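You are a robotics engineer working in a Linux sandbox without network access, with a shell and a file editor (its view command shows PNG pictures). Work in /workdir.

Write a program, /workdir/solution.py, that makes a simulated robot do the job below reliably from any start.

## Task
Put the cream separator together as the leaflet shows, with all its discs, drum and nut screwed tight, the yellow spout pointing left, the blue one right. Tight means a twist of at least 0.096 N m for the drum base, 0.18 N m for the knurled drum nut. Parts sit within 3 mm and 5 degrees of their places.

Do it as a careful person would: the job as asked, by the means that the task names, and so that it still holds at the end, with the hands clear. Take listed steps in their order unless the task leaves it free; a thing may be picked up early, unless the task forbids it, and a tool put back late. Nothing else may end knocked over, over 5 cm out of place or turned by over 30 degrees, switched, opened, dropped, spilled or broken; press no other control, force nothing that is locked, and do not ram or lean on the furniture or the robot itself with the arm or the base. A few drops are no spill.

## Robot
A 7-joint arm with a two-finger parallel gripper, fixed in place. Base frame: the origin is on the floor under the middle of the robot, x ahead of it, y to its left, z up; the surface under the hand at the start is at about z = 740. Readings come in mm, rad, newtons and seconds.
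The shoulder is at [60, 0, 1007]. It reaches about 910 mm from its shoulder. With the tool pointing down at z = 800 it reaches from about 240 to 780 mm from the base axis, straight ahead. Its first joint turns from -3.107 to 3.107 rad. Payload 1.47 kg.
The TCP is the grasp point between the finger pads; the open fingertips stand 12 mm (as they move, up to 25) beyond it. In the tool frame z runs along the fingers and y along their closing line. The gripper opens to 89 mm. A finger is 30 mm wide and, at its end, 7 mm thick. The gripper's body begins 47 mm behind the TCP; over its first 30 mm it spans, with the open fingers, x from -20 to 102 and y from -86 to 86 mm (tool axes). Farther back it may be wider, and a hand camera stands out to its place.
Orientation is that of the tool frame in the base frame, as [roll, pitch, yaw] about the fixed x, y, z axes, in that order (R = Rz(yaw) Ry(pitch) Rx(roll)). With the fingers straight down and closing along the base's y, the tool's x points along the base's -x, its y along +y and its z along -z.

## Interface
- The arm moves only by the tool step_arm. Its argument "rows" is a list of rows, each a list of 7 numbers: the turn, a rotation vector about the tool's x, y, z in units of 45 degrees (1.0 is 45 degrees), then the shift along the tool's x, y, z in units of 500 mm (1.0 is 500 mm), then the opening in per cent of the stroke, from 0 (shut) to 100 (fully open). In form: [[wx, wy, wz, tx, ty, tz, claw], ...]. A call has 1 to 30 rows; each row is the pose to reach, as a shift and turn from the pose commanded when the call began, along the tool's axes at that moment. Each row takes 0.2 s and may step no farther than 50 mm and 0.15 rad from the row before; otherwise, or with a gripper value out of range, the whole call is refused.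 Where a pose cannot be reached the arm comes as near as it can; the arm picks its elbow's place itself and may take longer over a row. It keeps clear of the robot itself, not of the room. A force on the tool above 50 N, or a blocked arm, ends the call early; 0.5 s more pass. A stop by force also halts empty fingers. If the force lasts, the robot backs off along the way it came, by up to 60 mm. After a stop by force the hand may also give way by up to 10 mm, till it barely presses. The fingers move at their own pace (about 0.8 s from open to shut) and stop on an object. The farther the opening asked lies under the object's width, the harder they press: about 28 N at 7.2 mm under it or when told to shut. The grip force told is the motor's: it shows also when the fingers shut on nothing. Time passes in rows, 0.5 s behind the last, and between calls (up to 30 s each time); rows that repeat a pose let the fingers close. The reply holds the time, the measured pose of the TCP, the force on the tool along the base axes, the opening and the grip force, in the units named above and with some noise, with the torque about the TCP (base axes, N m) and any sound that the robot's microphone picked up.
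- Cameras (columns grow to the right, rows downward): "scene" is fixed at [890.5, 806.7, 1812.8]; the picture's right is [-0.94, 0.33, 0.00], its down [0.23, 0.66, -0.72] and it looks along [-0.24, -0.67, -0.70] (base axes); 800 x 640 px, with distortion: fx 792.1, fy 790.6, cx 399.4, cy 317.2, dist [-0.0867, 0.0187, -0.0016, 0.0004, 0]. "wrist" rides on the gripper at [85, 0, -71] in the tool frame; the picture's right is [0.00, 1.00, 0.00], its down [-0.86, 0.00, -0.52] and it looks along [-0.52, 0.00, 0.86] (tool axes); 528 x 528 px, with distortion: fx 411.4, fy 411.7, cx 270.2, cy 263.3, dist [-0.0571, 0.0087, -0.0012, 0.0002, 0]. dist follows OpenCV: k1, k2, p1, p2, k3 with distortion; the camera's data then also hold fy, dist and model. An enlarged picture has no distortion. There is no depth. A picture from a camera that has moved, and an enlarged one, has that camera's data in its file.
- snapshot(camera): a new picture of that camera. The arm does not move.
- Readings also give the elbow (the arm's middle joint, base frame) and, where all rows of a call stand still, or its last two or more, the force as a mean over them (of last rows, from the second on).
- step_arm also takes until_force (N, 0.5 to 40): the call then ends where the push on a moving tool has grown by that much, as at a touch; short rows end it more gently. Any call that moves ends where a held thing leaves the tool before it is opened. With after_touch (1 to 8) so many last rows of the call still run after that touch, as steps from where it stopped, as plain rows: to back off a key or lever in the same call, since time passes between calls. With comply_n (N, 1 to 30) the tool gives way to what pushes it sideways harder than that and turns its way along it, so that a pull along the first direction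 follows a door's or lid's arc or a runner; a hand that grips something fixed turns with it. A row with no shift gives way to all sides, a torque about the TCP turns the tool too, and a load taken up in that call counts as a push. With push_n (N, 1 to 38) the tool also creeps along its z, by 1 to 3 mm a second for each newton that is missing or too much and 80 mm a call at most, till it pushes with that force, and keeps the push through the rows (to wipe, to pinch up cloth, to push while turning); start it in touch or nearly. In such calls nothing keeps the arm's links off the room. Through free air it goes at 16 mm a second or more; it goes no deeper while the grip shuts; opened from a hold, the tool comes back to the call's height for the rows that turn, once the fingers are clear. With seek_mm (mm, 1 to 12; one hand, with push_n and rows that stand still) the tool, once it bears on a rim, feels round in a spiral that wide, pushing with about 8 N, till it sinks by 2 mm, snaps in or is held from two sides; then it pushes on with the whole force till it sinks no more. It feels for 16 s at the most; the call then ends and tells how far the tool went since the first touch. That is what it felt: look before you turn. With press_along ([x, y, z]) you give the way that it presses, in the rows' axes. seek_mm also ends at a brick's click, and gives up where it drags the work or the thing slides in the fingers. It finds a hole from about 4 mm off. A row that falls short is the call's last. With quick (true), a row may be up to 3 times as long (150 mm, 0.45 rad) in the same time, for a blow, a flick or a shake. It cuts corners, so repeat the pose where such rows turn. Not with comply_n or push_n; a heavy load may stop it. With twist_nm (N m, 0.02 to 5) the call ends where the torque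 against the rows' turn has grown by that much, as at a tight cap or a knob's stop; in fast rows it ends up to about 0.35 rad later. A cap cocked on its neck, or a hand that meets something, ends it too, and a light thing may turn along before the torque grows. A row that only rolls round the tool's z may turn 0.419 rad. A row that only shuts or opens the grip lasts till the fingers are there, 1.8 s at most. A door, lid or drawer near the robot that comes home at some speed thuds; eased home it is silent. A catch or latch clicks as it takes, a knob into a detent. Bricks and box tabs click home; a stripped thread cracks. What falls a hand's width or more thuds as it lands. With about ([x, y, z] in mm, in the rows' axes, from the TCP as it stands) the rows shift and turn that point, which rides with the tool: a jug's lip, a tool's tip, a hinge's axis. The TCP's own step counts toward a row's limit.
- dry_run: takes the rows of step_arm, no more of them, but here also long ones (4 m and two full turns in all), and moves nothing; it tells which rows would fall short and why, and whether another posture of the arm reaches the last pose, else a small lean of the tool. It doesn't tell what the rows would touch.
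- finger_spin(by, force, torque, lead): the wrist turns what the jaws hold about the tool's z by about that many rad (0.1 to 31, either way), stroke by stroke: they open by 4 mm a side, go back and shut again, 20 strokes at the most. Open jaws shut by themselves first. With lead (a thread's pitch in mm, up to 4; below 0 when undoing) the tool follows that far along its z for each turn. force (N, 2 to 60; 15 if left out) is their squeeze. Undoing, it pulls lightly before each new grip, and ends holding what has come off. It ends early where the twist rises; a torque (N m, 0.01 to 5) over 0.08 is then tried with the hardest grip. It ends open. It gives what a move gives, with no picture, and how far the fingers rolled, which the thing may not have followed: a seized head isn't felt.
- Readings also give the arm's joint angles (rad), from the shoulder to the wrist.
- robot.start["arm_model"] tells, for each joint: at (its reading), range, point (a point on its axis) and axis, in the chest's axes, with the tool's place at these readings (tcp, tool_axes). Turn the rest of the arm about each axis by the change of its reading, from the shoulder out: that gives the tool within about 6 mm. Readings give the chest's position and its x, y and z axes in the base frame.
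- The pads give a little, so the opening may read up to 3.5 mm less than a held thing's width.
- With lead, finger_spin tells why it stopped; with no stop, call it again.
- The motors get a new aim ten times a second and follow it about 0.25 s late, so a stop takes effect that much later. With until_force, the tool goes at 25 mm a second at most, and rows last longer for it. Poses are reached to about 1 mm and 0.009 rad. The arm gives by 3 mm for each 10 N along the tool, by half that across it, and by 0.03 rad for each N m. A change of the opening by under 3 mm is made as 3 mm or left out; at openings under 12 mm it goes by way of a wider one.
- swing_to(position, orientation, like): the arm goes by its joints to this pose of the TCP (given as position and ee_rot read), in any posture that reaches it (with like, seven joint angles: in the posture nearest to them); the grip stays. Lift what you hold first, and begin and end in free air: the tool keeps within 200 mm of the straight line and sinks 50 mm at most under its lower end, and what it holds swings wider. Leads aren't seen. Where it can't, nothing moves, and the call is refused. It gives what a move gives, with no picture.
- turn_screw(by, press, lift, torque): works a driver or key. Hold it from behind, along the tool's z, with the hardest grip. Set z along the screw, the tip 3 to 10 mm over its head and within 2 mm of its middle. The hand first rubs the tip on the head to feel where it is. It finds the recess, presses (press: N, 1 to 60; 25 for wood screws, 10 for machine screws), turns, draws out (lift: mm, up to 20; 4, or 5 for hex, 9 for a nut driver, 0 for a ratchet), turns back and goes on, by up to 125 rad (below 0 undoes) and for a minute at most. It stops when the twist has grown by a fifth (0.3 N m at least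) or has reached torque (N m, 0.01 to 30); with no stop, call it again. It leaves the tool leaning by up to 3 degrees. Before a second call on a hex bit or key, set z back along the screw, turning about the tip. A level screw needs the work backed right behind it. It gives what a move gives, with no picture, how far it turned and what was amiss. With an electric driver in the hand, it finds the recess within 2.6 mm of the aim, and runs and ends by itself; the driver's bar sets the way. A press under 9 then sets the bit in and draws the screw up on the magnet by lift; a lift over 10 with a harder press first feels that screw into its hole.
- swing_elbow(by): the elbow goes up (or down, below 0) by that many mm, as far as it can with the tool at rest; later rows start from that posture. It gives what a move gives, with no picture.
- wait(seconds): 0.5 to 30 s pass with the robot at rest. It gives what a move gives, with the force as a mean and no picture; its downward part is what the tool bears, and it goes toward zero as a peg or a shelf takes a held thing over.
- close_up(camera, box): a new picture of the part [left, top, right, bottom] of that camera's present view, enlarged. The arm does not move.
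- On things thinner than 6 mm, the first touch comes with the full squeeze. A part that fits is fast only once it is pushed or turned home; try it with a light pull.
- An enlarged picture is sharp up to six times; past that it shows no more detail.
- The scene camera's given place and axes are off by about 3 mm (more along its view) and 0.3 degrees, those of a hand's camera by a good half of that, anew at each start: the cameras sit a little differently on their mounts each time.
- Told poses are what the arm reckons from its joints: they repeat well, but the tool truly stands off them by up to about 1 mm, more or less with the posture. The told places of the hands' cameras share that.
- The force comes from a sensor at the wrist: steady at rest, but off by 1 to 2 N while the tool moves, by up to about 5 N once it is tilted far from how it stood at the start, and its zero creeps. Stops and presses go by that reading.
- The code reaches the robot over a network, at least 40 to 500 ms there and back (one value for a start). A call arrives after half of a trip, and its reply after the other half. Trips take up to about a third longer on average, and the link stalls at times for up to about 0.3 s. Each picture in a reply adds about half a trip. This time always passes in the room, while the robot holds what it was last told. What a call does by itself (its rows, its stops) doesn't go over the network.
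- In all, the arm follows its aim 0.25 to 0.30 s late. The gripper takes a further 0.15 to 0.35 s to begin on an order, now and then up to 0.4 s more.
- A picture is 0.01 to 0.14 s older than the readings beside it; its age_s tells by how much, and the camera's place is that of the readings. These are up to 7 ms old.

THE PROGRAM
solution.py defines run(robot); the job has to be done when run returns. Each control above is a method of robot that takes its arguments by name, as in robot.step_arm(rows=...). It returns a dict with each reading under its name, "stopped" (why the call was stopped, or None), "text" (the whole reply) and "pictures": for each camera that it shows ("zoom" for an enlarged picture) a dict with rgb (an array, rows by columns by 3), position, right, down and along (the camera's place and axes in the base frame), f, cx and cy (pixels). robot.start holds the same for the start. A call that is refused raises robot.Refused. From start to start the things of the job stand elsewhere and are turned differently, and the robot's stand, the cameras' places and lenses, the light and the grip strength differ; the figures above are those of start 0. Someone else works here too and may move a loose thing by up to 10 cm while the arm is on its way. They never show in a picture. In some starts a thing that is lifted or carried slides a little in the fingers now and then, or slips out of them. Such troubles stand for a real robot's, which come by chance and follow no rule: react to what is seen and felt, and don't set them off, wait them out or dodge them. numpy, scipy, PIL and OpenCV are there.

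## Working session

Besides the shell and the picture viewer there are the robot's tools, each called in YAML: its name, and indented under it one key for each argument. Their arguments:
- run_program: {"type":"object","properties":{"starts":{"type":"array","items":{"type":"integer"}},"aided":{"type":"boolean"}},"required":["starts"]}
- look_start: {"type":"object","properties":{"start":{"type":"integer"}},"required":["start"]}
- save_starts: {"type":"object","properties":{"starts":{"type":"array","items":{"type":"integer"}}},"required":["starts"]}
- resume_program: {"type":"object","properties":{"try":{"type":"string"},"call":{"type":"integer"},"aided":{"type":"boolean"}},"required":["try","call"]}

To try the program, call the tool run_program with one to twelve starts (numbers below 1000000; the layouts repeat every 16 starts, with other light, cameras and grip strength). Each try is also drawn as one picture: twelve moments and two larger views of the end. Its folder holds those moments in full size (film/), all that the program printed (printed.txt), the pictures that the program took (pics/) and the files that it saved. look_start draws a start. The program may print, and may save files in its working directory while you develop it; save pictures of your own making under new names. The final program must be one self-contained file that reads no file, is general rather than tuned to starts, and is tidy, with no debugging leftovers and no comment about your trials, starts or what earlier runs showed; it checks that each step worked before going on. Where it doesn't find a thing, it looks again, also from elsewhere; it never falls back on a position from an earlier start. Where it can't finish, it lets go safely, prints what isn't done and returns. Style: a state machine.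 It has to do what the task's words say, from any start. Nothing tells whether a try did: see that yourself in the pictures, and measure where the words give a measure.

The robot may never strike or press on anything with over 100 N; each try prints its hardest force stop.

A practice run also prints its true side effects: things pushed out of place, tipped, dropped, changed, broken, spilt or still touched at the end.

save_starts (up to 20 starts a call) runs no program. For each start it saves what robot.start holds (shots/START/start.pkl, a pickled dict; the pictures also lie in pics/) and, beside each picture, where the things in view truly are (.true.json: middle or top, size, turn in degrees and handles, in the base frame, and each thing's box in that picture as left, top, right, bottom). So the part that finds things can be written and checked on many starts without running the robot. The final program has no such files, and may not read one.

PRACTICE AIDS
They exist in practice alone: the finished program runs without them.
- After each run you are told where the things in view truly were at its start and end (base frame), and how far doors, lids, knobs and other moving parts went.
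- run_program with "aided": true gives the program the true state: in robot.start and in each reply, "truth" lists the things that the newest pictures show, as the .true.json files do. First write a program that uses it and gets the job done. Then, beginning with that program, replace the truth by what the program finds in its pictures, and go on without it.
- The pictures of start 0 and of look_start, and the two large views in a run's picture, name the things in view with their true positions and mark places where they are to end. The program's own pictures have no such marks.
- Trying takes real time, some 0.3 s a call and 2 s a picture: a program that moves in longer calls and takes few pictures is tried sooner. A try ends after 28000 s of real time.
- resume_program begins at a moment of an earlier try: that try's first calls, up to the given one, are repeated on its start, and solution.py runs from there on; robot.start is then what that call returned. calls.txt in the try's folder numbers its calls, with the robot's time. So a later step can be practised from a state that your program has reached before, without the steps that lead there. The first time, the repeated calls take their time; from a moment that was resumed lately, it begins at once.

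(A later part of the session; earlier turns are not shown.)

```bash
cd /workdir && sed -n 1,330p src/d_job.py
```

```text
# ---------------------------------------------------------------- the leaflet

SLANT = math.pi / 4


class Grip:
    """How the fingers take a part.

    height: of the lowest fingertip over the part's underside.
    width, opening: the gap when holding, and on the way in and out.
    radius, roll: where a wall is pinched off the axis, and how far it leans out.
    tilts: how far the hand may lean.
    lying: where along its axis the part is taken when it lies on its side.
    """

    def __init__(self, height, width, opening, radius=0.0, roll=0.0,
                 tilts=(0, 0.25, 0.5, SLANT), lying=None):
        self.height, self.width, self.opening = height, width, opening
        self.radius, self.roll, self.tilts, self.lying = radius, roll, tilts, lying
        self.inside = opening < width
        self.reach = finger_reach(width)

    def standing_holds(self, shape):
        """Tool poses in the frame of a standing part, each with its cost."""
        for yaw, tilt, side in itertools.product(np.radians(np.arange(0, 360, 15)), self.tilts,
                                                 (1, -1) if self.radius else (1,)):
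            out = side * downward(yaw)[:, 1]
            if shape.keyed and out[0] > 0.8:
                continue
            turn = rot(np.cross(UP, out) * self.roll) @ downward(yaw, tilt)
            along = FINGER_HALF_WIDTH * tilt / SLANT
            height = self.height + (FINGER_HALF_WIDTH - along) * math.sin(tilt)
            yield 2.5 * tilt, pose(turn, self.radius * out + height * UP
                                   - turn @ [-along, 0, self.reach])

    def lying_holds(self, place):
        """Tool poses in the frame of a lying part, leaning toward its top."""
        middle, yaw = apply(place, self.lying * UP), heading(place[:3, 2])
        for tilt in (SLANT, 0.6, 0.4, 0.2, 0.0):
            tip = np.r_[middle[:2], TABLE + 3 + FINGER_HALF_WIDTH * math.sin(tilt)]
            for turn in (downward(yaw + math.pi, tilt), downward(yaw, -tilt)):
                yield 6 * (SLANT - tilt), inverse(place) @ pose(turn, tip - self.reach * turn[:, 2])


class Step:
    """A part's turn in the leaflet.  Heights are those of its underside over the table.

    seat: its height when in place.
    entered: the height under which it has found its way in.
    push: the force with which it is set on.
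    yaw: where its pipe points, from straight behind the housing.
    torque: the twist that screws it tight.
    """

    def __init__(self, shape, grip, seat, entered, push=7.0, yaw=None, torque=None):
        self.shape, self.grip, self.seat, self.entered = shape, grip, seat, entered
        self.push, self.yaw, self.torque = push, yaw, torque


STEPS = [
    Step(BASE, Grip(72, 16.2, 38, lying=64), 90, 99, push=5, torque=0.14),
    Step(RING, Grip(-1.5, 4.5, 14, radius=35.5, tilts=(SLANT,)), 98, 111, push=3),
    Step(CONE, Grip(38, 22.2, 42, lying=45), 104.7, 187, push=10),
    *(Step(DISC, Grip(20.2, 13, 0, tilts=(SLANT,)), 109 + 4.15 * count, 174, push=2.5)
      for count in range(7)),
    Step(BRASS, Grip(25, 28.9, 48), 138, 144),
    Step(COVER, Grip(63.5, 40.6, 60), 102, 114.5),
    Step(NUT, Grip(2.5, 32.6, 50), 178.2, 193, push=5, torque=0.26),
    Step(BLUE, Grip(35, 5, 14, radius=64), 105.5, 109, yaw=-math.pi / 2),
    Step(YELLOW, Grip(24, 5, 16, radius=64), 148, 151.5, yaw=math.pi / 2),
    Step(CHAMBER, Grip(38, 74.8, STROKE), 182.6, 186),
    Step(FLOAT, Grip(14, 13.2, 27), 200.4, 204, push=4),
    Step(BOWL, Grip(82, 6, 24, radius=95.3, roll=0.166), 229.6, 233),
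    Step(TAP, Grip(100.6, 22, 42, lying=104), 236, 250, push=12),
]

# Camera radius and azimuths for looking over the whole table.
SURVEYS = [(440, np.radians([-75, -45, -15, 15, 45, 75])),
           (330, np.radians([-90, -60, -30, 0, 30, 60, 90])),
           (520, np.radians([-82, -60, -37, -15, 7, 30, 52, 75]))]

# Swivel, tilt and sideways offset of the views that calibrate the camera.
CALIBRATION = [(2.2, 0.2, -40), (1.3, SLANT, 40), (0.7, 0.3, 0), (0.0, -0.1, 0),
               (-0.7, 0.3, 0), (-1.3, SLANT, -40), (-2.2, 0.2, 40)]

# Shifts by which a part that rests on a rim is tried again.
FEELS = [np.zeros(3)] + [radius * level(radius + 1.26 * 2 * count)
                         for radius in (1.2, 2.4) for count in range(5)]

MAX_SETBACKS = 8


# ---------------------------------------------------------------- the job

class Job:
    """The state machine.  Each state is a method that returns the next one."""

    def __init__(self, robot):
        self.arm = Arm(robot)
        self.steps = list(STEPS)
        self.stack, self.loose = [], []
        self.overview = []
        self.backdrop = None
        self.place = None
        self.hold = None
        self.held = False
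        self.failed_grips, self.setbacks = [], 0

    def run(self):
        state = self.survey
        while state:
            try:
                state = state()
            except (Setback, self.arm.robot.Refused) as reason:
                print(f"{self.step.shape.name}: {reason}")
                self.setbacks += 1
                if state == self.give_up:
                    return
                state = self.recover if self.setbacks <= MAX_SETBACKS else self.give_up

    # ------------------------------------------------------------ what is known

    @property
    def step(self):
        return self.steps[0] if self.steps else STEPS[-1]

    @property
    def housing(self):
        return self.stack[0][1]

    @property
    def others(self):
        return self.stack + self.loose

    @property
    def stack_top(self):
        return max(place[2, 3] + shape.top for shape, place in self.stack)

    def seat(self, yaw=0.0):
        """Where the present part belongs; yaw turns a part that may point any way."""
        step = self.step
        return self.housing @ pose(rot((step.yaw or yaw) * UP), step.seat * UP)

    def room(self, *things):
        return Room(self.arm.linkage, [*self.others, *things], self.backdrop)

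    def carried(self, hold=None):
        """Points on the hand, and on the present part if the hand has it."""
        if hold is None:
            return tool_points(self.arm.opening)
        return np.vstack([tool_points(self.step.grip.width),
                          apply(inverse(hold), self.step.shape.hull)])

    def bare(self, points):
        """The share of some spots of the table that were seen uncovered."""
        points = points * [1, 1, 0] + TABLE * UP
        seen = [(view, view.project(points)) for view in self.overview]
        return np.max([view.sample(view.colours["table"], pixels[None])[0] * view.inside(pixels)
                       for view, pixels in seen], 0).mean()

    def take_stock(self, views):
        """Forgets the loose parts that some views miss, and finds those not yet known."""
        for thing in list(self.loose):
            rest = [other for other in self.others if other is not thing]
            near = [view for view in views if view.outline(*thing, rest)[3] > 0.7]
            if near and refine(near, *thing, looseness(*thing), rest).support < 0.4:
                self.loose = [other for other in self.loose if other is not thing]
        for finder in (standing_fits, lying_fits):
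            missing = (Counter(step.shape for step in self.steps
                               if finder is standing_fits or step.shape.rolls)
                       - Counter(shape for shape, _ in self.loose))
            self.loose += detect(views, missing, self.housing[2, 3], self.others, finder)
        depths = [apply(inverse(self.housing) @ place, shape.hull)[:, 0].max()
                  for shape, place in self.others]
        if self.backdrop is not None:
            depths.append((inverse(self.housing) @ self.backdrop)[0, 3])
        self.backdrop = self.housing @ pose(None, [max(200, *depths), 0, 0])

    # ------------------------------------------------------------ getting about

    def travel(self, goal, *things):
        """Goes to a pose by the first clear way that the arm can follow."""
        carried = self.carried(self.hold if self.held else None)
        for legs in self.room(*things).routes(self.arm.tool, goal, carried, not self.held):
            if self.arm.reaches(legs):
                return self.arm.follow(legs, 36.0 if self.held else 42.0)
        raise Setback("there is no clear way")

    def viewpoint(self, turn, point, distance):
        """A tool pose from which a point shows clear of the fingers."""
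        sight = self.arm.mount[:3, 3] + distance * np.array([-0.36, 0, 0.933])
        return pose(turn, point - turn @ sight)

    def lookout(self, radius, way, height=620.0):
        """A tool pose with the camera high over the table, looking down."""
        turn = downward(way, 0.68)
        return pose(turn, around(radius, way, TABLE + height) - turn @ self.arm.mount[:3, 3])

    def look_round(self, radius, ways):
        self.arm.opening = STROKE
        views = []
        for way in ways[::-1] if azimuth(self.arm.tool[:3, 3]) > 0 else ways:
            self.travel(self.lookout(radius, way))
            views.append(self.arm.look())
        return views

    def unwind(self, way):
        """Brings the arm to a plain posture, high over the table near an azimuth."""
        arm = self.arm
        if self.stack:
            try:
                self.travel(self.lookout(460, azimuth(arm.tool[:3, 3])))
            except Setback:
                arm.move(raised(arm.tool, min(headroom(arm.tool), TABLE + 450 - arm.tool[2, 3])))
        if not any(arm.swing(self.lookout(460, way + aside))
                   for aside in (0, 0.3, -0.3, 0.7, -0.7, 1.2, -1.2)):
            raise Setback("the arm cannot swing round")

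    def back_off(self):
        """Opens the fingers and draws them straight up."""
        self.held = False
        self.arm.grip(self.step.grip.opening)
        self.arm.move(raised(self.arm.tool, np.clip(headroom(self.arm.tool), 0, 45)), 20.0)

    # ------------------------------------------------------------ planning

    def hover(self, tool):
        shape = self.step.shape
        distance = max(190, 2.4 * shape.radius + 60) + shape.top / 2
        return self.viewpoint(tool[:3, :3], apply(self.place, shape.top / 2 * UP), distance)

    def over(self, tool):
        """The tool straight above a grasp, its fingertips just over the part."""
        top = apply(self.place, self.step.shape.hull)[:, 2].max()
        return raised(tool, top + 12 - apply(tool, self.carried())[:, 2].min())

    def seatable(self, hold):
        """Whether the part can go onto the stack as it is held."""
        if self.step.torque:
            return lean(hold) > math.pi - 0.05 and norm(hold[:2, 3]) < 1.5
        return lean(hold) > math.pi - 1.05

    def best_seat(self, room, hold):
        """The part's pose on the stack that suits the arm best, or None."""
        yaws = [0.0] if self.step.yaw else np.radians(np.arange(0, 360, 15))
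        swivel = bearing(self.place @ hold)[3]
        return cheapest((room.strain(seat @ hold, HAND_POINTS)
                         + 0.2 * abs(bearing(seat @ hold)[3] - swivel), seat)
                        for seat in map(self.seat, yaws))

    def best_stand(self, room, hold):
        """A pose on a free spot of the table, as upright as the hand allows, or None."""
        shape, way = self.step.shape, azimuth(self.housing[:3, 3])
        spots = [around(radius, way + off, self.housing[2, 3])
                 for radius in range(320, 640, 35) for off in np.arange(-0.9, 0.91, 0.08)]
        patch = grid(shape.radius + 15, 8)
        spots = [spot for spot in spots
                 if room.lift(spot + patch, 16) <= 0 and self.bare(spot + patch) > 0.85]
        spots.sort(key=lambda spot: norm(spot - self.place[:3, 3]))
        tipping = unit(np.cross(hold[:3, 2], -UP))
        carried = tool_points(self.step.grip.opening)

        def stands(askew):
            for spot, yaw in itertools.product(spots[:36:3], np.radians(np.arange(0, 360, 30))):
                place = pose(rot(yaw * UP) @ rot(askew * tipping),
                             spot + shape.radius * math.sin(askew) * UP)
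                cost = room.strain(place @ hold, carried) + norm(spot - self.place[:3, 3]) / 300
                yield cost, place

        options = (cheapest(stands(askew), 6) for askew in (0.0, 0.25, 0.5))
        return next((place for place in options if place is not None), None)

    def grasp_cost(self, room, hold, carried):
        step, tool = self.step, self.place @ hold
        cost = room.strain(tool, carried)
        if cost == math.inf:
            return cost
        points = apply(tool, carried)
        low = points[points[:, 2] < TABLE + 11]
        if len(low):
            cost += 5 * (1 - self.bare(low)) + (low[:, 2].min() < TABLE)
        if not self.seatable(hold):
            cost += 10
        elif step.yaw:
            cost += room.strain(self.seat() @ hold, HAND_POINTS)
        return cost + 3 * sum(norm(rotvec(turn.T @ tool[:3, :3])) < 0.5
                              for turn in self.failed_grips)

    def plan(self):
        """The best hold on the present part with which the arm can go all the way."""
        shape, grip = self.step.shape, self.step.grip
        room, full = self.room(), self.room((shape, self.place))
        carried = self.carried()
        holds = grip.standing_holds(shape) if lean(self.place) < 1 else grip.lying_holds(self.place)
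        options = [(cost + self.grasp_cost(room, hold, carried), hold) for cost, hold in holds]
        for cost, hold in sorted(options, key=lambda option: option[0])[:40]:
            if cost == math.inf:
                break
            tool = self.place @ hold
            hover, over = self.hover(tool), self.over(tool)
            ways = itertools.product(full.routes(self.arm.tool, hover, carried),
                                     itertools.islice(full.routes(hover, over, carried), 1))
            if not any(self.arm.reaches([*to, *down, [over, tool]]) for to, down in ways):
                continue
            goal = (self.best_seat if self.seatable(hold) else self.best_stand)(room, hold)
            if goal is not None and any(room.routes(raised(tool, 30), raised(goal @ hold, 30),
                                                    self.carried(hold), False)):
                return hold
        raise Setback("the hand finds no room to take it")

    # ------------------------------------------------------------ measuring

    def sight(self, reach):
        """Measures the present part where it rests, or sees that it is still there if
        the fingers hide much of it."""
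        shape, view = self.step.shape, self.arm.look()
        loose = looseness(shape, self.place)
        fit = refine([view], shape, self.place, loose, self.others)
        if fit.shown < 0.6:
            if fit.shown > 0.15 and fit.support < 0.3:
                raise Setback("it is no longer where it was seen")
            return
        fit = locate(view, shape, self.place, grid(reach, 1.0), loose, self.others)
        if not fit.good or view.colour_match(shape, fit.place, self.others) < 0.3:
            raise Setback("it is no longer where it was seen")
        self.place = fit.place

    def sight_held(self):
```

```bash
cd /workdir && sed -n 330,640p src/d_job.py; cat dev.py; cat l.sh; cat ed.py
```

```text
    def sight_held(self):
        """Measures the part in the fingers; returns the view."""
        shape, grip, view = self.step.shape, self.step.grip, self.arm.look()
        if abs(self.arm.gap - grip.width) > 3.5:
            self.held = False
            raise Setback("it is not in the fingers")
        expected = view.tool @ inverse(self.hold)
        yaw = 0.03 if shape.keyed else 0.0
        fit = refine([view], shape, expected, spread(1.0, 0.7, 0.015, yaw))
        if fit.support < 0.7:
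            pad, axis = apply(view.tool, [0, 0, grip.reach - 8]), view.tool[:3, 1]
            most = 0.3 if self.seatable(self.hold) else 1.9
            swung = [turned(expected, swing * axis, pad) for swing in np.arange(-most, most, 0.05)]
            slid = spun(view, shape, swung, grid(5, 1.0, np.arange(-10, 3, 1.5)), ())
            slid = refine([view], shape, slid, spread(3, 3, 0.1, 3 * yaw))
            if slid.support > fit.support + 0.08:
                fit = slid
        if fit.support < 0.45:
            self.held = not grip.inside
            raise Setback("it does not show in the fingers")
        self.hold = inverse(fit.place) @ view.tool
        return view

    def stack_shift(self, view):
        """How far from its known place the stack's axis shows in a view."""
        index = max(k for k, (shape, _) in enumerate(self.stack) if shape.radius > 60)
        shape, place = self.stack[index]
        held = self.step.shape, view.tool @ inverse(self.hold)
        fit = refine([view], shape.body, place, spread(0.8, 0.8, 0),
                     [held, *self.stack[index + 1:]])
        return (fit.place[:3, 3] - self.housing[:3, 3]) * [1, 1, 0] * fit.good

    # ------------------------------------------------------------ the states

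    def survey(self):
        """Looks over the table and finds the housing."""
        self.unwind(azimuth(self.arm.tool[:3, 3]))
        for radius, ways in SURVEYS:
            self.overview = self.look_round(radius, ways)
            for _, place in detect(self.overview, {HOUSING: 1}, TABLE, []):
                way = azimuth(place[:3, 3])
                yaw = way + wrap(4 * (heading(place[:3, 0]) - way)) / 4
                self.stack = [(HOUSING, pose(rot(yaw * UP), place[:3, 3]))]
                return self.calibrate
        print("The housing is not to be found.")
        return self.give_up

    def calibrate(self):
        """Measures the housing and the camera's error on its mount."""
        arm, way = self.arm, azimuth(self.housing[:3, 3])
        arm.correction = pose()
        if arm.wound_up:
            self.unwind(way)
        rim, fits = apply(self.housing, HOUSING.top * UP), []
        for swivel, tilt, aside in CALIBRATION:
            turn = downward(way + swivel, tilt)
            tool = self.viewpoint(turn, rim + aside * turn[:, 1] - 35 * turn[:, 0], 240)
            if self.room().strain(tool, self.carried()) < 4:
                self.travel(tool)
                fits.append(locate(arm.look(), HOUSING, self.housing, grid(9, 1.0),
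                                   spread(3, 2, 0.004, 0.05)))
        fits = [fit for fit in fits if fit.good]
        if len(fits) < 4:
            self.stack = []
            raise Setback("the housing is not where it was seen")
        arm.opening = 0.0
        touch = pose(downward(way), rim - 64.5 * level(way) + finger_reach(0) * UP)
        self.travel(raised(touch, 12))
        arm.settle(raised(touch, 5))
        if not arm.lower(touch[2, 3] - 6, 3.0, stride=1.0):
            raise Setback("the fingers missed the housing's rim")
        height = arm.tool[2, 3] - finger_reach(0)
        arm.move(raised(arm.tool, 40))
        arm.correction, housing = calibrate(fits, height)
        self.stack = [(HOUSING, housing)]
        for view in self.overview:
            view.camera = view.told @ arm.correction
        self.take_stock(self.overview)
        return self.choose

    def choose(self):
        """Picks the next part of the leaflet."""
        self.place = None
        if not self.steps:
            return self.finish
        options = [thing for thing in self.loose if thing[0] is self.step.shape]
        if not options:
            return self.search
        if self.arm.wound_up:
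            self.unwind(azimuth(self.housing[:3, 3]))
        thing = min(options, key=lambda option: apart(option[1], self.housing))
        self.loose = [other for other in self.loose if other is not thing]
        self.place = thing[1]
        return self.approach

    def search(self):
        """Looks for the present part: first where it was lost, then all over the table."""
        def found():
            return any(shape is self.step.shape for shape, _ in self.loose)

        if self.place is not None:
            self.arm.opening = STROKE
            radius, way = bearing(self.place)[:2]
            self.travel(self.lookout(np.clip(radius - 30, 330, 600), way, 450))
            self.take_stock([self.arm.look()])
        for radius, ways in SURVEYS:
            if not found():
                self.overview = self.look_round(radius, ways)
                self.take_stock(self.overview)
        return self.choose if found() else self.give_up

    def approach(self):
        """Plans a hold and looks at the part from above it."""
        self.arm.opening = self.step.grip.opening
        self.hold, planned = self.plan(), self.place
        self.travel(self.hover(planned @ self.hold), (self.step.shape, planned))
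        self.sight(14)
        if apart(self.place, planned) > 6 or abs(lean(self.place) - lean(planned)) > 0.15:
            self.hold = self.plan()
        return self.take

    def take(self):
        """Sets the fingers about the part, grips it and lifts it a little."""
        arm, grip = self.arm, self.step.grip
        self.travel(self.over(self.place @ self.hold), (self.step.shape, self.place))
        self.sight(4)
        tool = self.place @ self.hold
        arm.settle(self.over(tool))
        touched = arm.lower(tool[2, 3], 3.5, stride=4.0)
        if arm.tool[2, 3] > tool[2, 3] + 3.5:
            self.failed_grips.append(tool[:3, :3])
            raise Setback("the fingers met something on the way down")
        if not touched:
            arm.settle(tool)
        aimed = self.place
        self.sight(3)
        if apart(self.place, aimed) > 2.5:
            raise Setback("it has shifted")
        arm.grip(grip.width if grip.inside else 0.0)
        if abs(arm.gap - grip.width) > 3.5:
            self.failed_grips.append(tool[:3, :3])
            raise Setback("the fingers did not get hold of it")
        self.hold, self.held = inverse(aimed) @ arm.tool, True
        if not grip.inside:
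            self.hold[:3, 3] -= self.hold[:3, 1] * (
                (inverse(tool) @ arm.tool)[1, 3])
        arm.move(raised(arm.tool, 30), 10.0)
        return self.weigh_up

    def weigh_up(self):
        """Sees how the part sits in the fingers, and so where it can go."""
        self.sight_held()
        return self.put_on if self.seatable(self.hold) else self.set_down

    def set_down(self):
        """Stands the part on a free spot, to take it afresh."""
        arm, shape = self.arm, self.step.shape
        place = self.best_stand(self.room(), self.hold)
        if place is None:
            raise Setback("there is no room to stand it")
        self.travel(raised(place @ self.hold, 35))
        yaw_axis, before = place[:3, 0], self.hold
        self.sight_held()
        lowest = apply(arm.tool @ inverse(self.hold), shape.hull)[:, 2].min()
        if not arm.lower(arm.tool[2, 3] - lowest + TABLE - 10, 3.5, stride=3.0):
            raise Setback("it did not reach the table")
        foot = (arm.tool @ inverse(self.hold))[:3, 3]
        self.back_off()
        self.place = pose(None, [*foot[:2], self.housing[2, 3]])
        self.setbacks += 1
        return self.search

    def put_on(self):
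        """Carries the part over the stack, lines it up and lowers it into place."""
        arm, step = self.arm, self.step
        seat = self.best_seat(self.room(), self.hold)
        if seat is None:
            return self.set_down
        above = self.stack_top + 12 - seat[2, 3]
        self.travel(raised(seat @ self.hold, above))
        view = self.sight_held()
        if not self.seatable(self.hold):
            return self.set_down
        tool = shifted(seat, self.stack_shift(view)) @ self.hold
        entered = tool[2, 3] + step.entered - step.seat
        arm.settle(raised(tool, above))
        if arm.tool[2, 3] > entered + 14 and arm.lower(entered + 9, step.push):
            raise Setback("something is in its way")
        for shift in FEELS:
            arm.settle(shifted(tool, shift + (entered + 8 - tool[2, 3]) * UP))
            arm.lower(max(tool[2, 3] - 3, entered - 12), step.push, stride=2.0)
            if arm.tool[2, 3] < entered:
                break
        else:
            raise Setback("it does not go in")
        if step.torque:
            return self.screw
        if arm.tool[2, 3] < entered - 11 and not step.grip.inside:
            arm.lower(tool[2, 3] - 3, step.push, stride=4.0, comply_n=2.0)
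        self.back_off()
        return self.check

    def screw(self):
        """Turns the part down its thread till it is tight."""
        arm, step = self.arm, self.step
        self.held = False
        for _ in range(6):
            if arm.spin(by=31.0, force=20.0, torque=step.torque, lead=1.5):
                self.back_off()
                return self.check
            if arm.gap < step.grip.width:
                break
            arm.settle(pose(downward(heading(arm.tool[:3, 0])),
                            [*self.housing[:2, 3], arm.tool[2, 3]]))
        raise Setback("it does not screw tight")

    def check(self):
        """Looks whether the part sits in its place."""
        shape, seat = self.step.shape, self.seat()
        way, room = azimuth(seat[:3, 3]), self.room((shape, seat))
        middle = apply(seat, shape.top / 2 * UP)
        middle[2] = max(middle[2], self.stack_top - 55)
        self.arm.opening = STROKE
        views = [self.viewpoint(downward(way + swivel, tilt), middle,
                                max(190, 2.4 * shape.radius + 60) + shape.top / 2)
                 for swivel, tilt in itertools.product((0, 1.2, -1.2), (0, 0.25, 0.5, SLANT))]
        views = [tool for tool in views if room.strain(tool, self.carried()) < 3]
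        loose = spread(0.7, 3, 0.03, 0.1 * shape.keyed)
        for tool in views[::max(1, len(views) // 3)]:
            self.travel(tool, (shape, seat))
            view = self.arm.look()
            fit = locate(view, shape, seat, grid(0, 1, np.arange(-6, 6.1, 0.5)), loose, self.stack)
            miss = inverse(seat) @ fit.place
            if fit.good and norm(miss[:3, 3]) < 2.2 and norm(rotvec(miss[:3, :3])) < 0.07:
                self.stack.append((shape, seat))
                self.steps.pop(0)
                self.failed_grips, self.setbacks = [], 0
                return self.choose
            heights = np.arange(2, self.stack_top - seat[2, 3] + 4, 1.0)
            perched = locate(view, shape, seat, grid(6, 1.5, heights),
                             spread(3, 3, 0.15, 0.1 * shape.keyed), self.stack)
            if perched.good and perched.support > fit.support:
                self.place = perched.place
                self.setbacks += 1
                if self.setbacks > MAX_SETBACKS:
                    return self.give_up
                return self.press if self.step.grip.inside else self.approach
        self.place = seat
        return self.search

    def press(self):
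        """Presses a disc that hangs on the cone's top down over it."""
        arm, shape = self.arm, self.step.shape
        way = azimuth(self.housing[:3, 3])
        yaw = way + wrap(2 * (heading(self.place[:3, 2]) + math.pi / 2 - way)) / 2
        arm.opening = 25.0
        tool = pose(downward(yaw), [*self.housing[:2, 3], self.stack_top + 8 + finger_reach(25)])
        self.travel(tool, (shape, self.place))
        arm.settle(tool)
        arm.lower(self.place[2, 3] + shape.top - 12 + finger_reach(25), 6.0, stride=3.0)
        arm.move(tool, 20.0)
        return self.check

    def recover(self):
        """Gets clear after a setback, and takes the step up again."""
        arm = self.arm
        if len(self.stack) < 1:
            return self.survey
        if self.backdrop is None:
            return self.calibrate
        if self.held:
            arm.move(raised(arm.tool, np.clip(headroom(arm.tool), 0, 15)), 15.0)
            return self.weigh_up
        self.back_off()
        if apart(arm.tool, self.housing) < self.step.grip.radius + 40:
            return self.check
        return self.search

    def give_up(self):
        """Lets go safely and tells what is left."""
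        print("Not done:", ", ".join(step.shape.name for step in self.steps))
        if self.held:
            self.arm.lower(self.arm.tool[2, 3] - 145, 3.0)
        self.back_off()

    def finish(self):
        self.arm.opening = STROKE
        self.travel(self.lookout(400, azimuth(self.housing[:3, 3])))
        print("The separator is put together.")


def cheapest(options, limit=math.inf):
    """The thing with the lowest cost among (cost, thing) pairs, if under a limit."""
    cost, thing = min(options, key=lambda option: option[0], default=(math.inf, None))
    return thing if cost < limit else None


def run(robot):
    Job(robot).run()


# ---- DEV SPY
import pickle, time, functools
np.set_printoptions(precision=1, suppress=True, linewidth=200)
_out = open('out.txt', 'w'); _log = []; _S = dict(clock=0, n=0, truth=None, job=None)
_TN = {'rubber ring':'rubber ring','disc cone':'disc cone','steel disc':'separator disc','brass disc':'brass disc','drum cover':'drum cover','blue spout':'milk spout','yellow spout':'cream spout','float chamber':'float chamber','float':'float','bowl':'separator bowl','milk tap':'milk tap','drum base':'drum base','drum nut':'knurled drum nut'}
def say(*a): print('%5.0f' % _S['clock'], *a, file=_out, flush=True)
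class _Spy:
    def __init__(s, r): s.r = r; s.start = r.start; s.Refused = r.Refused
    def __getattr__(s, name):
        f = getattr(s.r, name)
        def g(**kw):
            _S['n'] += 1
            r = f(**kw)
            _S['clock'] = r.get('clock', _S['clock'])
            if name == 'snapshot':
                _S['truth'] = r.get('truth'); _S['pic'] = r['pictures'].get('wrist')
            if name == 'dry_run' and r.get('would fall short'): say('   dry', r['would fall short'][:110])
            if name == 'finger_spin': say('   spin', r['position'], r.get('fingers rolled'), r['stopped'], r['finger_gap'])
            if name == 'swing_to': say('   swing', r['joint angles'])
            if 'sound' in r.get('text', ''): say('   SOUND', [l for l in r['text'].split('\n') if 'sound' in l])
            if name == 'step_arm' and any('out of reach' in k for k in r): say('   OUT OF REACH', r['joint angles'])
            if 'contact_force' in r: _S['F'] = np.array(r['contact_force'])
            return r
        return g
def _wrap(cls, name, after):
    f = getattr(cls, name)
    @functools.wraps(f)
    def g(self, *a, **k):
        r = f(self, *a, **k); after(self, r, a, k); return r
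    setattr(cls, name, g)
def _looked(arm, view, a, k):
    j = _S['job']; view.number = _S['n']
    _log.append(dict(n=_S['n'], pic={x: y for x, y in _S['pic'].items() if x != 'rgb'}, gap=arm.gap, mount=arm.mount, corr=arm.correction, state=_S.get('state'), step=len(STEPS) - len(j.steps), place=j.place, hold=j.hold, held=j.held, truth=_S['truth'], q=arm.joints,
                     stack=[(s.name, p) for s, p in j.stack], loose=[(s.name, p) for s, p in j.loose]))
    pickle.dump(_log, open('log.pkl', 'wb'))
_wrap(Arm, 'look', _looked)
def _lowered(arm, touched, a, k):
    j = _S['job']
    z = (arm.tool @ inverse(j.hold))[2, 3] - j.housing[2, 3] if j.hold is not None else arm.tool[2, 3]
    say('   lower', 'TOUCH' if touched else 'free', 'z %.1f' % z, 'F', _S['F'])
_wrap(Arm, 'lower', _lowered)
_res = open('res.txt', 'w')
def _stepped(arm, r, a, k):
    m = a[0][-1]; print(_S['n'], len(a[0]), list(k), np.round(arm.tool[:3, 3] - m[:3, 3], 2).tolist(), np.round(1000 * rotvec(arm.tool[:3, :3] @ m[:3, :3].T)).tolist(), file=_res, flush=True)
_wrap(Arm, 'step', _stepped)
_wrap(Arm, 'grip', lambda arm, r, a, k: say('   grip', a, arm.gap))
_wrap(Job, 'stack_shift', lambda j, r, a, k: say('   stack shift', r[:2]))
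def _planned(j, hold, a, k):
    b = bearing(j.place @ hold); say('   plan r %.0f swivel %.2f tilt %.2f' % (b[0], b[3], b[5]))
_wrap(Job, 'plan', _planned)
_wrap(Job, 'take_stock', lambda j, r, a, k: say('   stock', len(j.loose), 'of', len(j.steps)))
_refine = refine
def refine(views, shape, place, loose, others=()):
    fit = _refine(views, shape, place, loose, others)
    if _S.get('state') in ('search', 'survey') or (_S.get('state') == 'calibrate' and shape is not HOUSING): return fit
    j = _S['job']; t = ''
    ref = place
    if _S['state'] == 'check': ref = j.seat()
    elif j.held and shape is j.step.shape: ref = views[0].tool @ inverse(j.hold)
    elif shape is j.step.shape and j.place is not None: ref = j.place
    T = [x for x in _S['truth'] or [] if x['name'] == _TN.get(shape.name)]
    if T and not shape.keyed:
        c = apply(fit.place, shape.top / 2 * UP); x = min(T, key=lambda x: norm(np.array(x['centre']) - c)); t = 'true %s tilt %s' % (np.array(x['centre']) - c, x['tilt'])
    say('   fit #%d %s%s s%.2f v%.2f d%s lean %.1f rot %.1f' % (views[0].number, shape.name.split()[-1], '*' * (len(views) - 1), fit.support, fit.shown, fit.place[:3, 3] - ref[:3, 3], math.degrees(lean(fit.place)), math.degrees(norm(rotvec(fit.place[:3, :3] @ ref[:3, :3].T)))), t)
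    return fit
_calibrate = calibrate
def calibrate(fits, h):
    c, p = _calibrate(fits, h); say('   calib rim %.1f' % h, c[:3, 3], rotvec(c[:3, :3]) * 1000, 'housing', p[:3, 3], 'yaw %.1f' % math.degrees(heading(p[:3, 0]))); return c, p
def _state(name):
    f = getattr(Job, name)
    @functools.wraps(f)
    def g(self):
        _S['state'] = name
        if name == 'choose' and len(STEPS) - len(self.steps) >= STOP_AT: return None
        say(name.upper(), self.step.shape.name, '#%d' % _S['n'], 'q', self.arm.joints if name in ('choose', 'recover') else '')
        try: return f(self)
        except Exception as e:
            say('!!', type(e).__name__, e); raise
    setattr(Job, name, g)
for _n in STATES.split(): _state(_n)
def run(robot):
    j = _S['job'] = Job(_Spy(robot)); j.run(); say('END')
#!/bin/sh
# sh l.sh RUN FROM TO  (times in s)
awk -v a=${2:-0} -v b=${3:-99999} '$1>=a && $1<=b' runs/$1*/out.txt | grep -v "CHOOSE\|WEIGH_UP\|^ *[0-9]* TAKE" | sed 's/  */ /g; s/ q $//; s/\[ /[/g; s/the twist at.*for/TIGHT/' | awk '{k=$0; sub(/^ ?[0-9]+ /,"",k); if (k!=p) print; p=k}' | cut -c1-${4:-130}
import sys
def sub(path, *pairs):
    s=open(path).read()
    for a,b in zip(pairs[::2],pairs[1::2]):
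        assert s.count(a)==1,(s.count(a),a[:80])
        s=s.replace(a,b)
    open(path,'w').write(s)
def swap(path, start, end, new):
    s=open(path).read(); assert s.count(start)==1,(s.count(start),start); i=s.index(start); j=s.index(end,i+len(start)) if end else len(s)
    open(path,'w').write(s[:i]+new+s[j:])
G,V,A,J='src/a_geom.py','src/b_vision.py','src/c_arm.py','src/d_job.py'
```

```bash
cd /workdir && cat src/b_vision.py
```

```text
# ---------------------------------------------------------------- pictures

def ramp(values, zero, one):
    return np.clip((values - zero) / (one - zero), 0, 1)


def camera_pose(picture):
    axes = np.c_[picture["right"], picture["down"], picture["along"]]
    return pose(Rotation.from_matrix(axes).as_matrix(), picture["position"])


class View:
    """A picture of the hand camera, with the tool's pose and opening."""

    def __init__(self, picture, mount, correction, gap):
        self.told = camera_pose(picture)
        self.tool = self.told @ inverse(mount)
        self.camera = self.told @ correction
        self.fingers = finger_boxes(gap) + np.array([-1.0, 1.0])[:, None]
        self.focal = np.array([picture["f"], picture.get("fy", picture["f"])])
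        self.centre = np.array([picture["cx"], picture["cy"]])
        self.lens = np.array(picture.get("dist", np.zeros(5)), float)
        self.image = cv2.GaussianBlur(picture["rgb"].astype(np.float32), (0, 0), 0.7)
        self.size = np.array(self.image.shape[1::-1])
        self.colours = self._colours()
        self.edges = self._edges()

    def _colours(self):
        logs = np.log(self.image + 10)
        warm, sunny = logs[..., 0] - logs[..., 1], logs[..., 1] - logs[..., 2]
        value = self.image.max(2)
        green = ramp(warm, -0.10, -0.17) * ramp(sunny, 0.08, 0.15) * ramp(sunny, 0.55, 0.45)
        usual = np.median(value[green > 0.5]) if (green > 0.5).mean() > 0.02 else 110.0
        dark = ramp(value / usual, 0.55, 0.35)
        plain = ramp(np.abs(warm + 0.03), 0.26, 0.12) * ramp(np.abs(sunny - 0.07), 0.26, 0.14)
        return {"table": green * ramp(value / usual, 0.25, 0.45),
                "dark": dark * ramp(np.abs(sunny - 0.1), 0.45, 0.3),
                "steel": plain * (1 - dark),
                "bright": plain * ramp(value / usual, 1.0, 1.3),
                "red": ramp(warm, 0.25, 0.45) * ramp(sunny, 0.5, 0.35),
                "gold": ramp(sunny, 0.36, 0.5) * ramp(warm, -0.15, -0.05),
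                "blue": ramp(sunny, -0.05, -0.2),
                "other": 1 - green * ramp(value / usual, 0.25, 0.45)}

    def _edges(self):
        """Edge strength times the cosine and sine of twice its direction."""
        logs = np.log(self.image + 30)
        dx = cv2.Sobel(logs, cv2.CV_32F, 1, 0) / 8
        dy = cv2.Sobel(logs, cv2.CV_32F, 0, 1) / 8
        double = np.dstack([(dx * dx - dy * dy).sum(2), (2 * dx * dy).sum(2)])
        power = np.linalg.norm(double, axis=2, keepdims=True)
        return cv2.GaussianBlur(double / (power + 0.06 ** 2), (0, 0), 0.8)

    @property
    def eye(self):
        return self.camera[:3, 3]

    def project(self, points):
        seen = apply(inverse(self.camera), points)
        flat = np.clip(seen[..., :2] / np.maximum(seen[..., 2:], 1.0), -1.5, 1.5)
        x, y = flat[..., 0], flat[..., 1]
        k1, k2, p1, p2, k3 = self.lens
        square = x * x + y * y
        scale = 1 + square * (k1 + square * (k2 + square * k3))
        bent = np.stack([x * scale + 2 * p1 * x * y + p2 * (square + 2 * x * x),
                         y * scale + p1 * (square + 2 * y * y) + 2 * p2 * x * y], -1)
        return bent * self.focal + self.centre

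    def inside(self, pixels, border=3):
        return ((pixels > border) & (pixels < self.size - 1 - border)).all(-1)

    def sample(self, image, pixels):
        """An image's values at a two-dimensional array of pixels."""
        return cv2.remap(image, pixels.astype(np.float32), None, cv2.INTER_LINEAR,
                         borderMode=cv2.BORDER_REPLICATE)

    def open_area(self):
        """The pixels that the fingers leave free."""
        area = np.ones(self.size[::-1], np.float32)
        for low, high in self.fingers:
            corners = apply(self.tool, list(itertools.product(*zip(low, high))))
            cv2.fillConvexPoly(area, cv2.convexHull(self.project(corners).astype(np.int32)), 0)
        return cv2.erode(area, np.ones((9, 9)), borderValue=0)

    def shows(self, points, things):
        """Which points are in the picture, hidden neither by the fingers nor by things."""
        shown = self.inside(self.project(points))
        to_tool = inverse(self.tool)
        local = apply(to_tool, points)
        rays = apply(to_tool, self.eye) - local
        for low, high in self.fingers:
            enter, leave = ray_spans(local, rays, low, high)
            shown &= (enter > leave) | (leave < 0)
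        for shape, place in things:
            for solid in shape.solids:
                to_solid = inverse(place @ solid.place)
                shown[shown] = ~solid.hides(apply(to_solid, points[shown]),
                                            apply(to_solid, self.eye))
        return shown

    def outline(self, shape, place, others):
        """The visible outline: points, their pixels, the normals in the picture,
        and the share of the outline that nothing else hides."""
        spacing = max(2.0, 4.0 * norm(place[:3, 3] - self.eye) / self.focal[0])
        points, tangents = [], []
        for solid in shape.solids:
            frame = place @ solid.place
            local, along = solid.outline(apply(inverse(frame), self.eye), spacing)
            points.append(apply(frame, local))
            tangents.append(along @ frame[:3, :3].T)
        for start, end in (apply(place, line) for line in shape.lines):
            points.append(np.linspace(start, end, 20))
            tangents.append(np.tile(unit(end - start), (20, 1)))
        points, tangents = np.vstack(points), np.vstack(tangents)
        own = np.ones(len(points), bool)
        for solid in shape.solids:
            to_solid = inverse(place @ solid.place)
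            own &= ~solid.hides(apply(to_solid, points), apply(to_solid, self.eye))
        points, tangents = points[own], tangents[own]
        shown = self.shows(points, others)
        points, tangents = points[shown], tangents[shown]
        pixels = self.project(points)
        along = unit(self.project(points + 0.2 * tangents) - pixels)
        return points, pixels, along[:, ::-1] * [1, -1], shown.mean()

    def edge_offsets(self, pixels, normals, window):
        """How far along each normal the likeliest edge lies, and its strength (0 to 1)."""
        steps = np.arange(-window - 1, window + 1.01, 0.5)
        line = pixels[:, None] + steps[:, None] * normals[:, None]
        side = (normals[:, ::-1] * [1, -1])[:, None]
        values = sum(self.sample(self.image, line + k * side) for k in (-1, 0, 1)) / 3
        slope = np.linalg.norm(values[:, 2:] - values[:, :-2], axis=2)
        before, here, after = slope[:, :-2], slope[:, 1:-1], slope[:, 2:]
        contrast = here / (values[:, 2:-2].mean(2) + 30)
        strength = contrast ** 2 / (contrast ** 2 + 0.06 ** 2)
        strength *= (here >= before) & (here > after)
        best = np.argmax(strength * np.exp(-0.8 * (steps[2:-2] / window) ** 2), 1)
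        pick = np.arange(len(best)), best
        bend = np.minimum(before[pick] - 2 * here[pick] + after[pick], -1e-6)
        between = np.clip(0.5 * (before[pick] - after[pick]) / bend, -1, 1)
        return steps[2:-2][best] + 0.5 * between, strength[pick]

    def colour_match(self, shape, place, others):
        """The share of the visible surface that has the part's colour."""
        solid = shape.solids[0]
        points, normals = solid.surface(max(3.0, solid.radius / 6))
        points, normals = apply(place, points + 0.3 * normals), normals @ place[:3, :3].T
        facing = (unit(self.eye - points) * normals).sum(1)
        points, facing = points[facing > 0.2], facing[facing > 0.2]
        shown = self.shows(points, [(shape, place), *others])
        if not shown.any():
            return 0.0
        match = self.sample(self.colours[solid.colour], self.project(points[shown])[None])[0]
        return float(np.average(match, weights=facing[shown]))


# ---------------------------------------------------------------- fitting outlines

class Fit:
    """A part's pose.  support: the share of its outline that lies on edges;
    shown: the share that was in sight; matches: the edge points that it rests on."""

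    def __init__(self, shape, place, support=0.0, shown=0.0, matches=()):
        self.shape, self.place = shape, place
        self.support, self.shown, self.matches = support, shown, matches

    @property
    def thing(self):
        return self.shape, self.place

    @property
    def good(self):
        return self.support > 0.5 and self.shown > 0.15


def slide(view, shape, place, shifts, others=()):
    """The best of the shifted poses by edge direction alone: (score, pose)."""
    points, _, normals, _ = view.outline(shape, place, others)
    if len(points) < 15:
        return 0.0, place
    keep = slice(None, None, len(points) // 150 + 1)
    points, normals = points[keep], normals[keep]
    double = np.c_[normals[:, 0] ** 2 - normals[:, 1] ** 2, 2 * normals[:, 0] * normals[:, 1]]
    pixels = view.project(points + shifts[:, None])
    scores = ((view.sample(view.edges, pixels) * double).sum(2) * view.inside(pixels)).mean(1)
    return float(scores.max()), shifted(place, shifts[scores.argmax()])


def grid(reach, step, heights=(0,)):
    """Level shifts out to a distance, at each of some heights."""
    ticks = np.arange(-int(reach / step), int(reach / step) + 1) * step
    return np.array([(x, y, z) for x in ticks for y in ticks for z in heights
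                     if math.hypot(x, y) <= reach], float)


def refine(views, shape, place, loose, others=()):
    """Fits a part's outline to the edges in some views.  loose tells how far the
    pose may be off: three shifts and three turns, in base axes."""
    total, fit = np.zeros(6), Fit(shape, place)
    for window in (5.0, 4.0, 3.0, 2.0, 2.0):
        normal, pull = np.eye(6), -total / np.maximum(loose, 1e-9)
        hits, shares, matches = [], [], []
        for view in views:
            points, pixels, normals, share = view.outline(shape, place, others)
            if len(points) < 15:
                continue
            offsets, strength = view.edge_offsets(pixels, normals, window)
            slope = np.stack([((view.project(points + 0.1 * axis) - pixels) * normals).sum(1)
                              for axis in np.eye(3)], 1) / 0.1
            rates = np.c_[slope, np.cross(points - place[:3, 3], slope)] * loose
            weights = strength / (1 + (offsets / (0.35 * window)) ** 2)
            weights *= min(1.0, 40 / len(points)) / 0.5 ** 2
            normal += rates.T @ (rates * weights[:, None])
            pull += rates.T @ (weights * offsets)
            hits.append(strength * ramp(np.abs(offsets), 1.8, 0.9))
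            shares.append(share)
            matches.append((view, apply(inverse(place), points),
                            pixels + offsets[:, None] * normals, normals, weights))
        if not hits:
            break
        step = np.linalg.solve(normal, pull) * loose
        total += step
        place = shifted(turned(place, step[3:], place[:3, 3]), step[:3])
        fit = Fit(shape, place, float(np.concatenate(hits).mean()), max(shares), matches)
    return fit


def locate(view, shape, place, shifts, loose, others=()):
    """Looks for a part among shifted poses and fits it there."""
    return refine([view], shape, slide(view, shape, place, shifts, others)[1], loose, others)


def spread(shift, height, tilt, yaw=0.0):
    return np.array([shift, shift, height, tilt, tilt, yaw])


def likely_spots(view, marks, table, count):
    """Where on the table the colours of a view suggest that a part stands."""
    cell, area = 2.0, view.open_area()
    ticks = np.arange(-1, 1, cell / (0.9 * (view.eye[2] - table) + 60))
    along = view.camera[:3, 2]
    middle = view.eye + along * (table - view.eye[2]) / along[2]
    x, y = np.meshgrid(*(middle[k] + ticks * len(ticks) * cell / 2 for k in (0, 1)))
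    score = np.ones(x.shape, np.float32)
    for inner, outer, height, colour in marks:
        pixels = view.project(np.dstack([x, y, 0 * x + table + height]))
        offsets = np.arange(-int(outer / cell) - 1, int(outer / cell) + 2) * cell
        radius = np.hypot(*np.meshgrid(offsets, offsets))
        kernel = (ramp(radius, inner - 1, inner + 1) * ramp(radius, outer + 1, outer - 1))
        kernel = (kernel / kernel.sum()).astype(np.float32)
        seen = view.sample(area, pixels)
        match = cv2.filter2D(view.sample(view.colours[colour], pixels) * seen, -1, kernel)
        score *= np.clip(match / np.maximum(cv2.filter2D(seen, -1, kernel), 0.7), 0.02, 1)
    score **= 1 / len(marks)
    peaks = np.argwhere((score >= cv2.dilate(score, np.ones((15, 15)))) & (score > 0.3))
    peaks = sorted(map(tuple, peaks), key=lambda peak: -score[peak])[:count]
    return [(float(score[peak]), np.array([x[peak], y[peak], table])) for peak in peaks]


def spun(view, shape, poses, shifts, others):
    """The best of some poses, each with its best shift."""
    return max((slide(view, shape, place, shifts, others) for place in poses),
               key=lambda scored: scored[0])[1]


def looseness(shape, place):
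    """How far the pose of a part on the table may be off."""
    if lean(place) > 1:
        return spread(3, 1, 0.02, 0.1)
    return spread(3, *shape.stand[1:], 0.1 if shape.keyed else 0)


def standing_fits(view, shape, table, others):
    """Scored fits of a part that stands on the table."""
    for mark, spot in likely_spots(view, shape.marks, table, 10 if shape is DISC else 3):
        if mark < 0.45:
            continue
        place = pose(None, spot + shape.stand[0] * UP)
        place = slide(view, shape.body, place, grid(8, 1.5), others)[1]
        if shape.keyed:
            place = spun(view, shape, [place @ pose(rot(yaw * UP))
                                       for yaw in np.radians(np.arange(0, 360, 4))],
                         grid(0, 1), others)
        fit = refine([view], shape, place, looseness(shape, place), others)
        colour = view.colour_match(shape, fit.place, others)
        if fit.support > 0.5 and fit.shown > 0.45 and colour > 0.4:
            yield fit.support * (mark * colour * fit.shown) ** 0.5, fit


def lying_fits(view, shape, table, others):
    """Scored fits of a part that lies on its side."""
    spots = [spot for _, spot in likely_spots(
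        view, [(0, 16, 20, "other"), (0, 16, 20, shape.solids[0].colour), (60, 80, 0, "table")],
        table, 30)]
    spots = [spot for spot in spots
             if view.shows(spot[None] + 15 * UP, others)[0]
             and all(norm(spot[:2] - place[:2, 3]) > other.radius + 8 for other, place in others)]
    for spot in spots[:4]:
        place = spun(view, shape, [shape.lying(spot, yaw)
                                   for yaw in np.radians(np.arange(0, 360, 10))],
                     grid(45, 2.5), others)
        fit = refine([view], shape, place, looseness(shape, place), others)
        if fit.support > 0.55 and fit.shown > 0.6:
            yield fit.support * fit.shown ** 0.5, fit


def detect(views, wanted, table, fixed, finder=standing_fits):
    """The parts that some views show on the table.  wanted tells how many of each
    shape there can be; fixed are things whose places are known."""
    scored = [found for view in views for shape in wanted
              for found in finder(view, shape, table, fixed)]
    scored.sort(key=lambda found: -found[0] - 0.3 * (found[1].shape.radius > 60))
    things = []
    for _, fit in scored:
        known = [*fixed, *things]
        if sum(shape is fit.shape for shape, _ in things) >= wanted[fit.shape]:
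            continue
        if any(apart(place, fit.place) < 0.8 * (shape.radius + fit.shape.radius)
               for shape, place in known if lean(fit.place) < 1):
            continue
        if fit.matches[0][0].outline(*fit.thing, known)[3] > 0.4:
            things.append(refine(views, *fit.thing, looseness(*fit.thing), known).thing)
    return things


def calibrate(fits, rim_height):
    """The camera's error on its mount and the housing's pose, from fits of the housing
    in many views and the height at which the fingers touched its rim."""
    first = fits[0].place
    start = pose(rot(heading(first[:3, 0]) * UP),
                 [*first[:2, 3], rim_height - HOUSING.top])
    matches = [match for fit in fits for match in fit.matches]
    loose = np.r_[2, 2, 2, 0.004, 0.004, 0.004, 5, 5, 0.2, 0.05, np.full(3 * len(matches), 0.3)]

    def unpack(scaled):
        values = scaled * loose
        housing = shifted(start @ pose(rot(values[9] * UP)), values[6:9])
        return pose(rot(values[3:6]), values[:3]), housing, values[10:].reshape(-1, 3)

    def errors(scaled):
        correction, housing, sags = unpack(scaled)
        parts = [scaled]
        for (view, points, pixels, normals, weights), sag in zip(matches, sags):
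            view.camera = view.told @ correction
            misses = view.project(apply(housing, points) + sag) - pixels
            parts.append((misses * normals).sum(1) * np.sqrt(weights))
        return np.concatenate(parts)

    return unpack(least_squares(errors, np.zeros(len(loose))).x)[:2]
```

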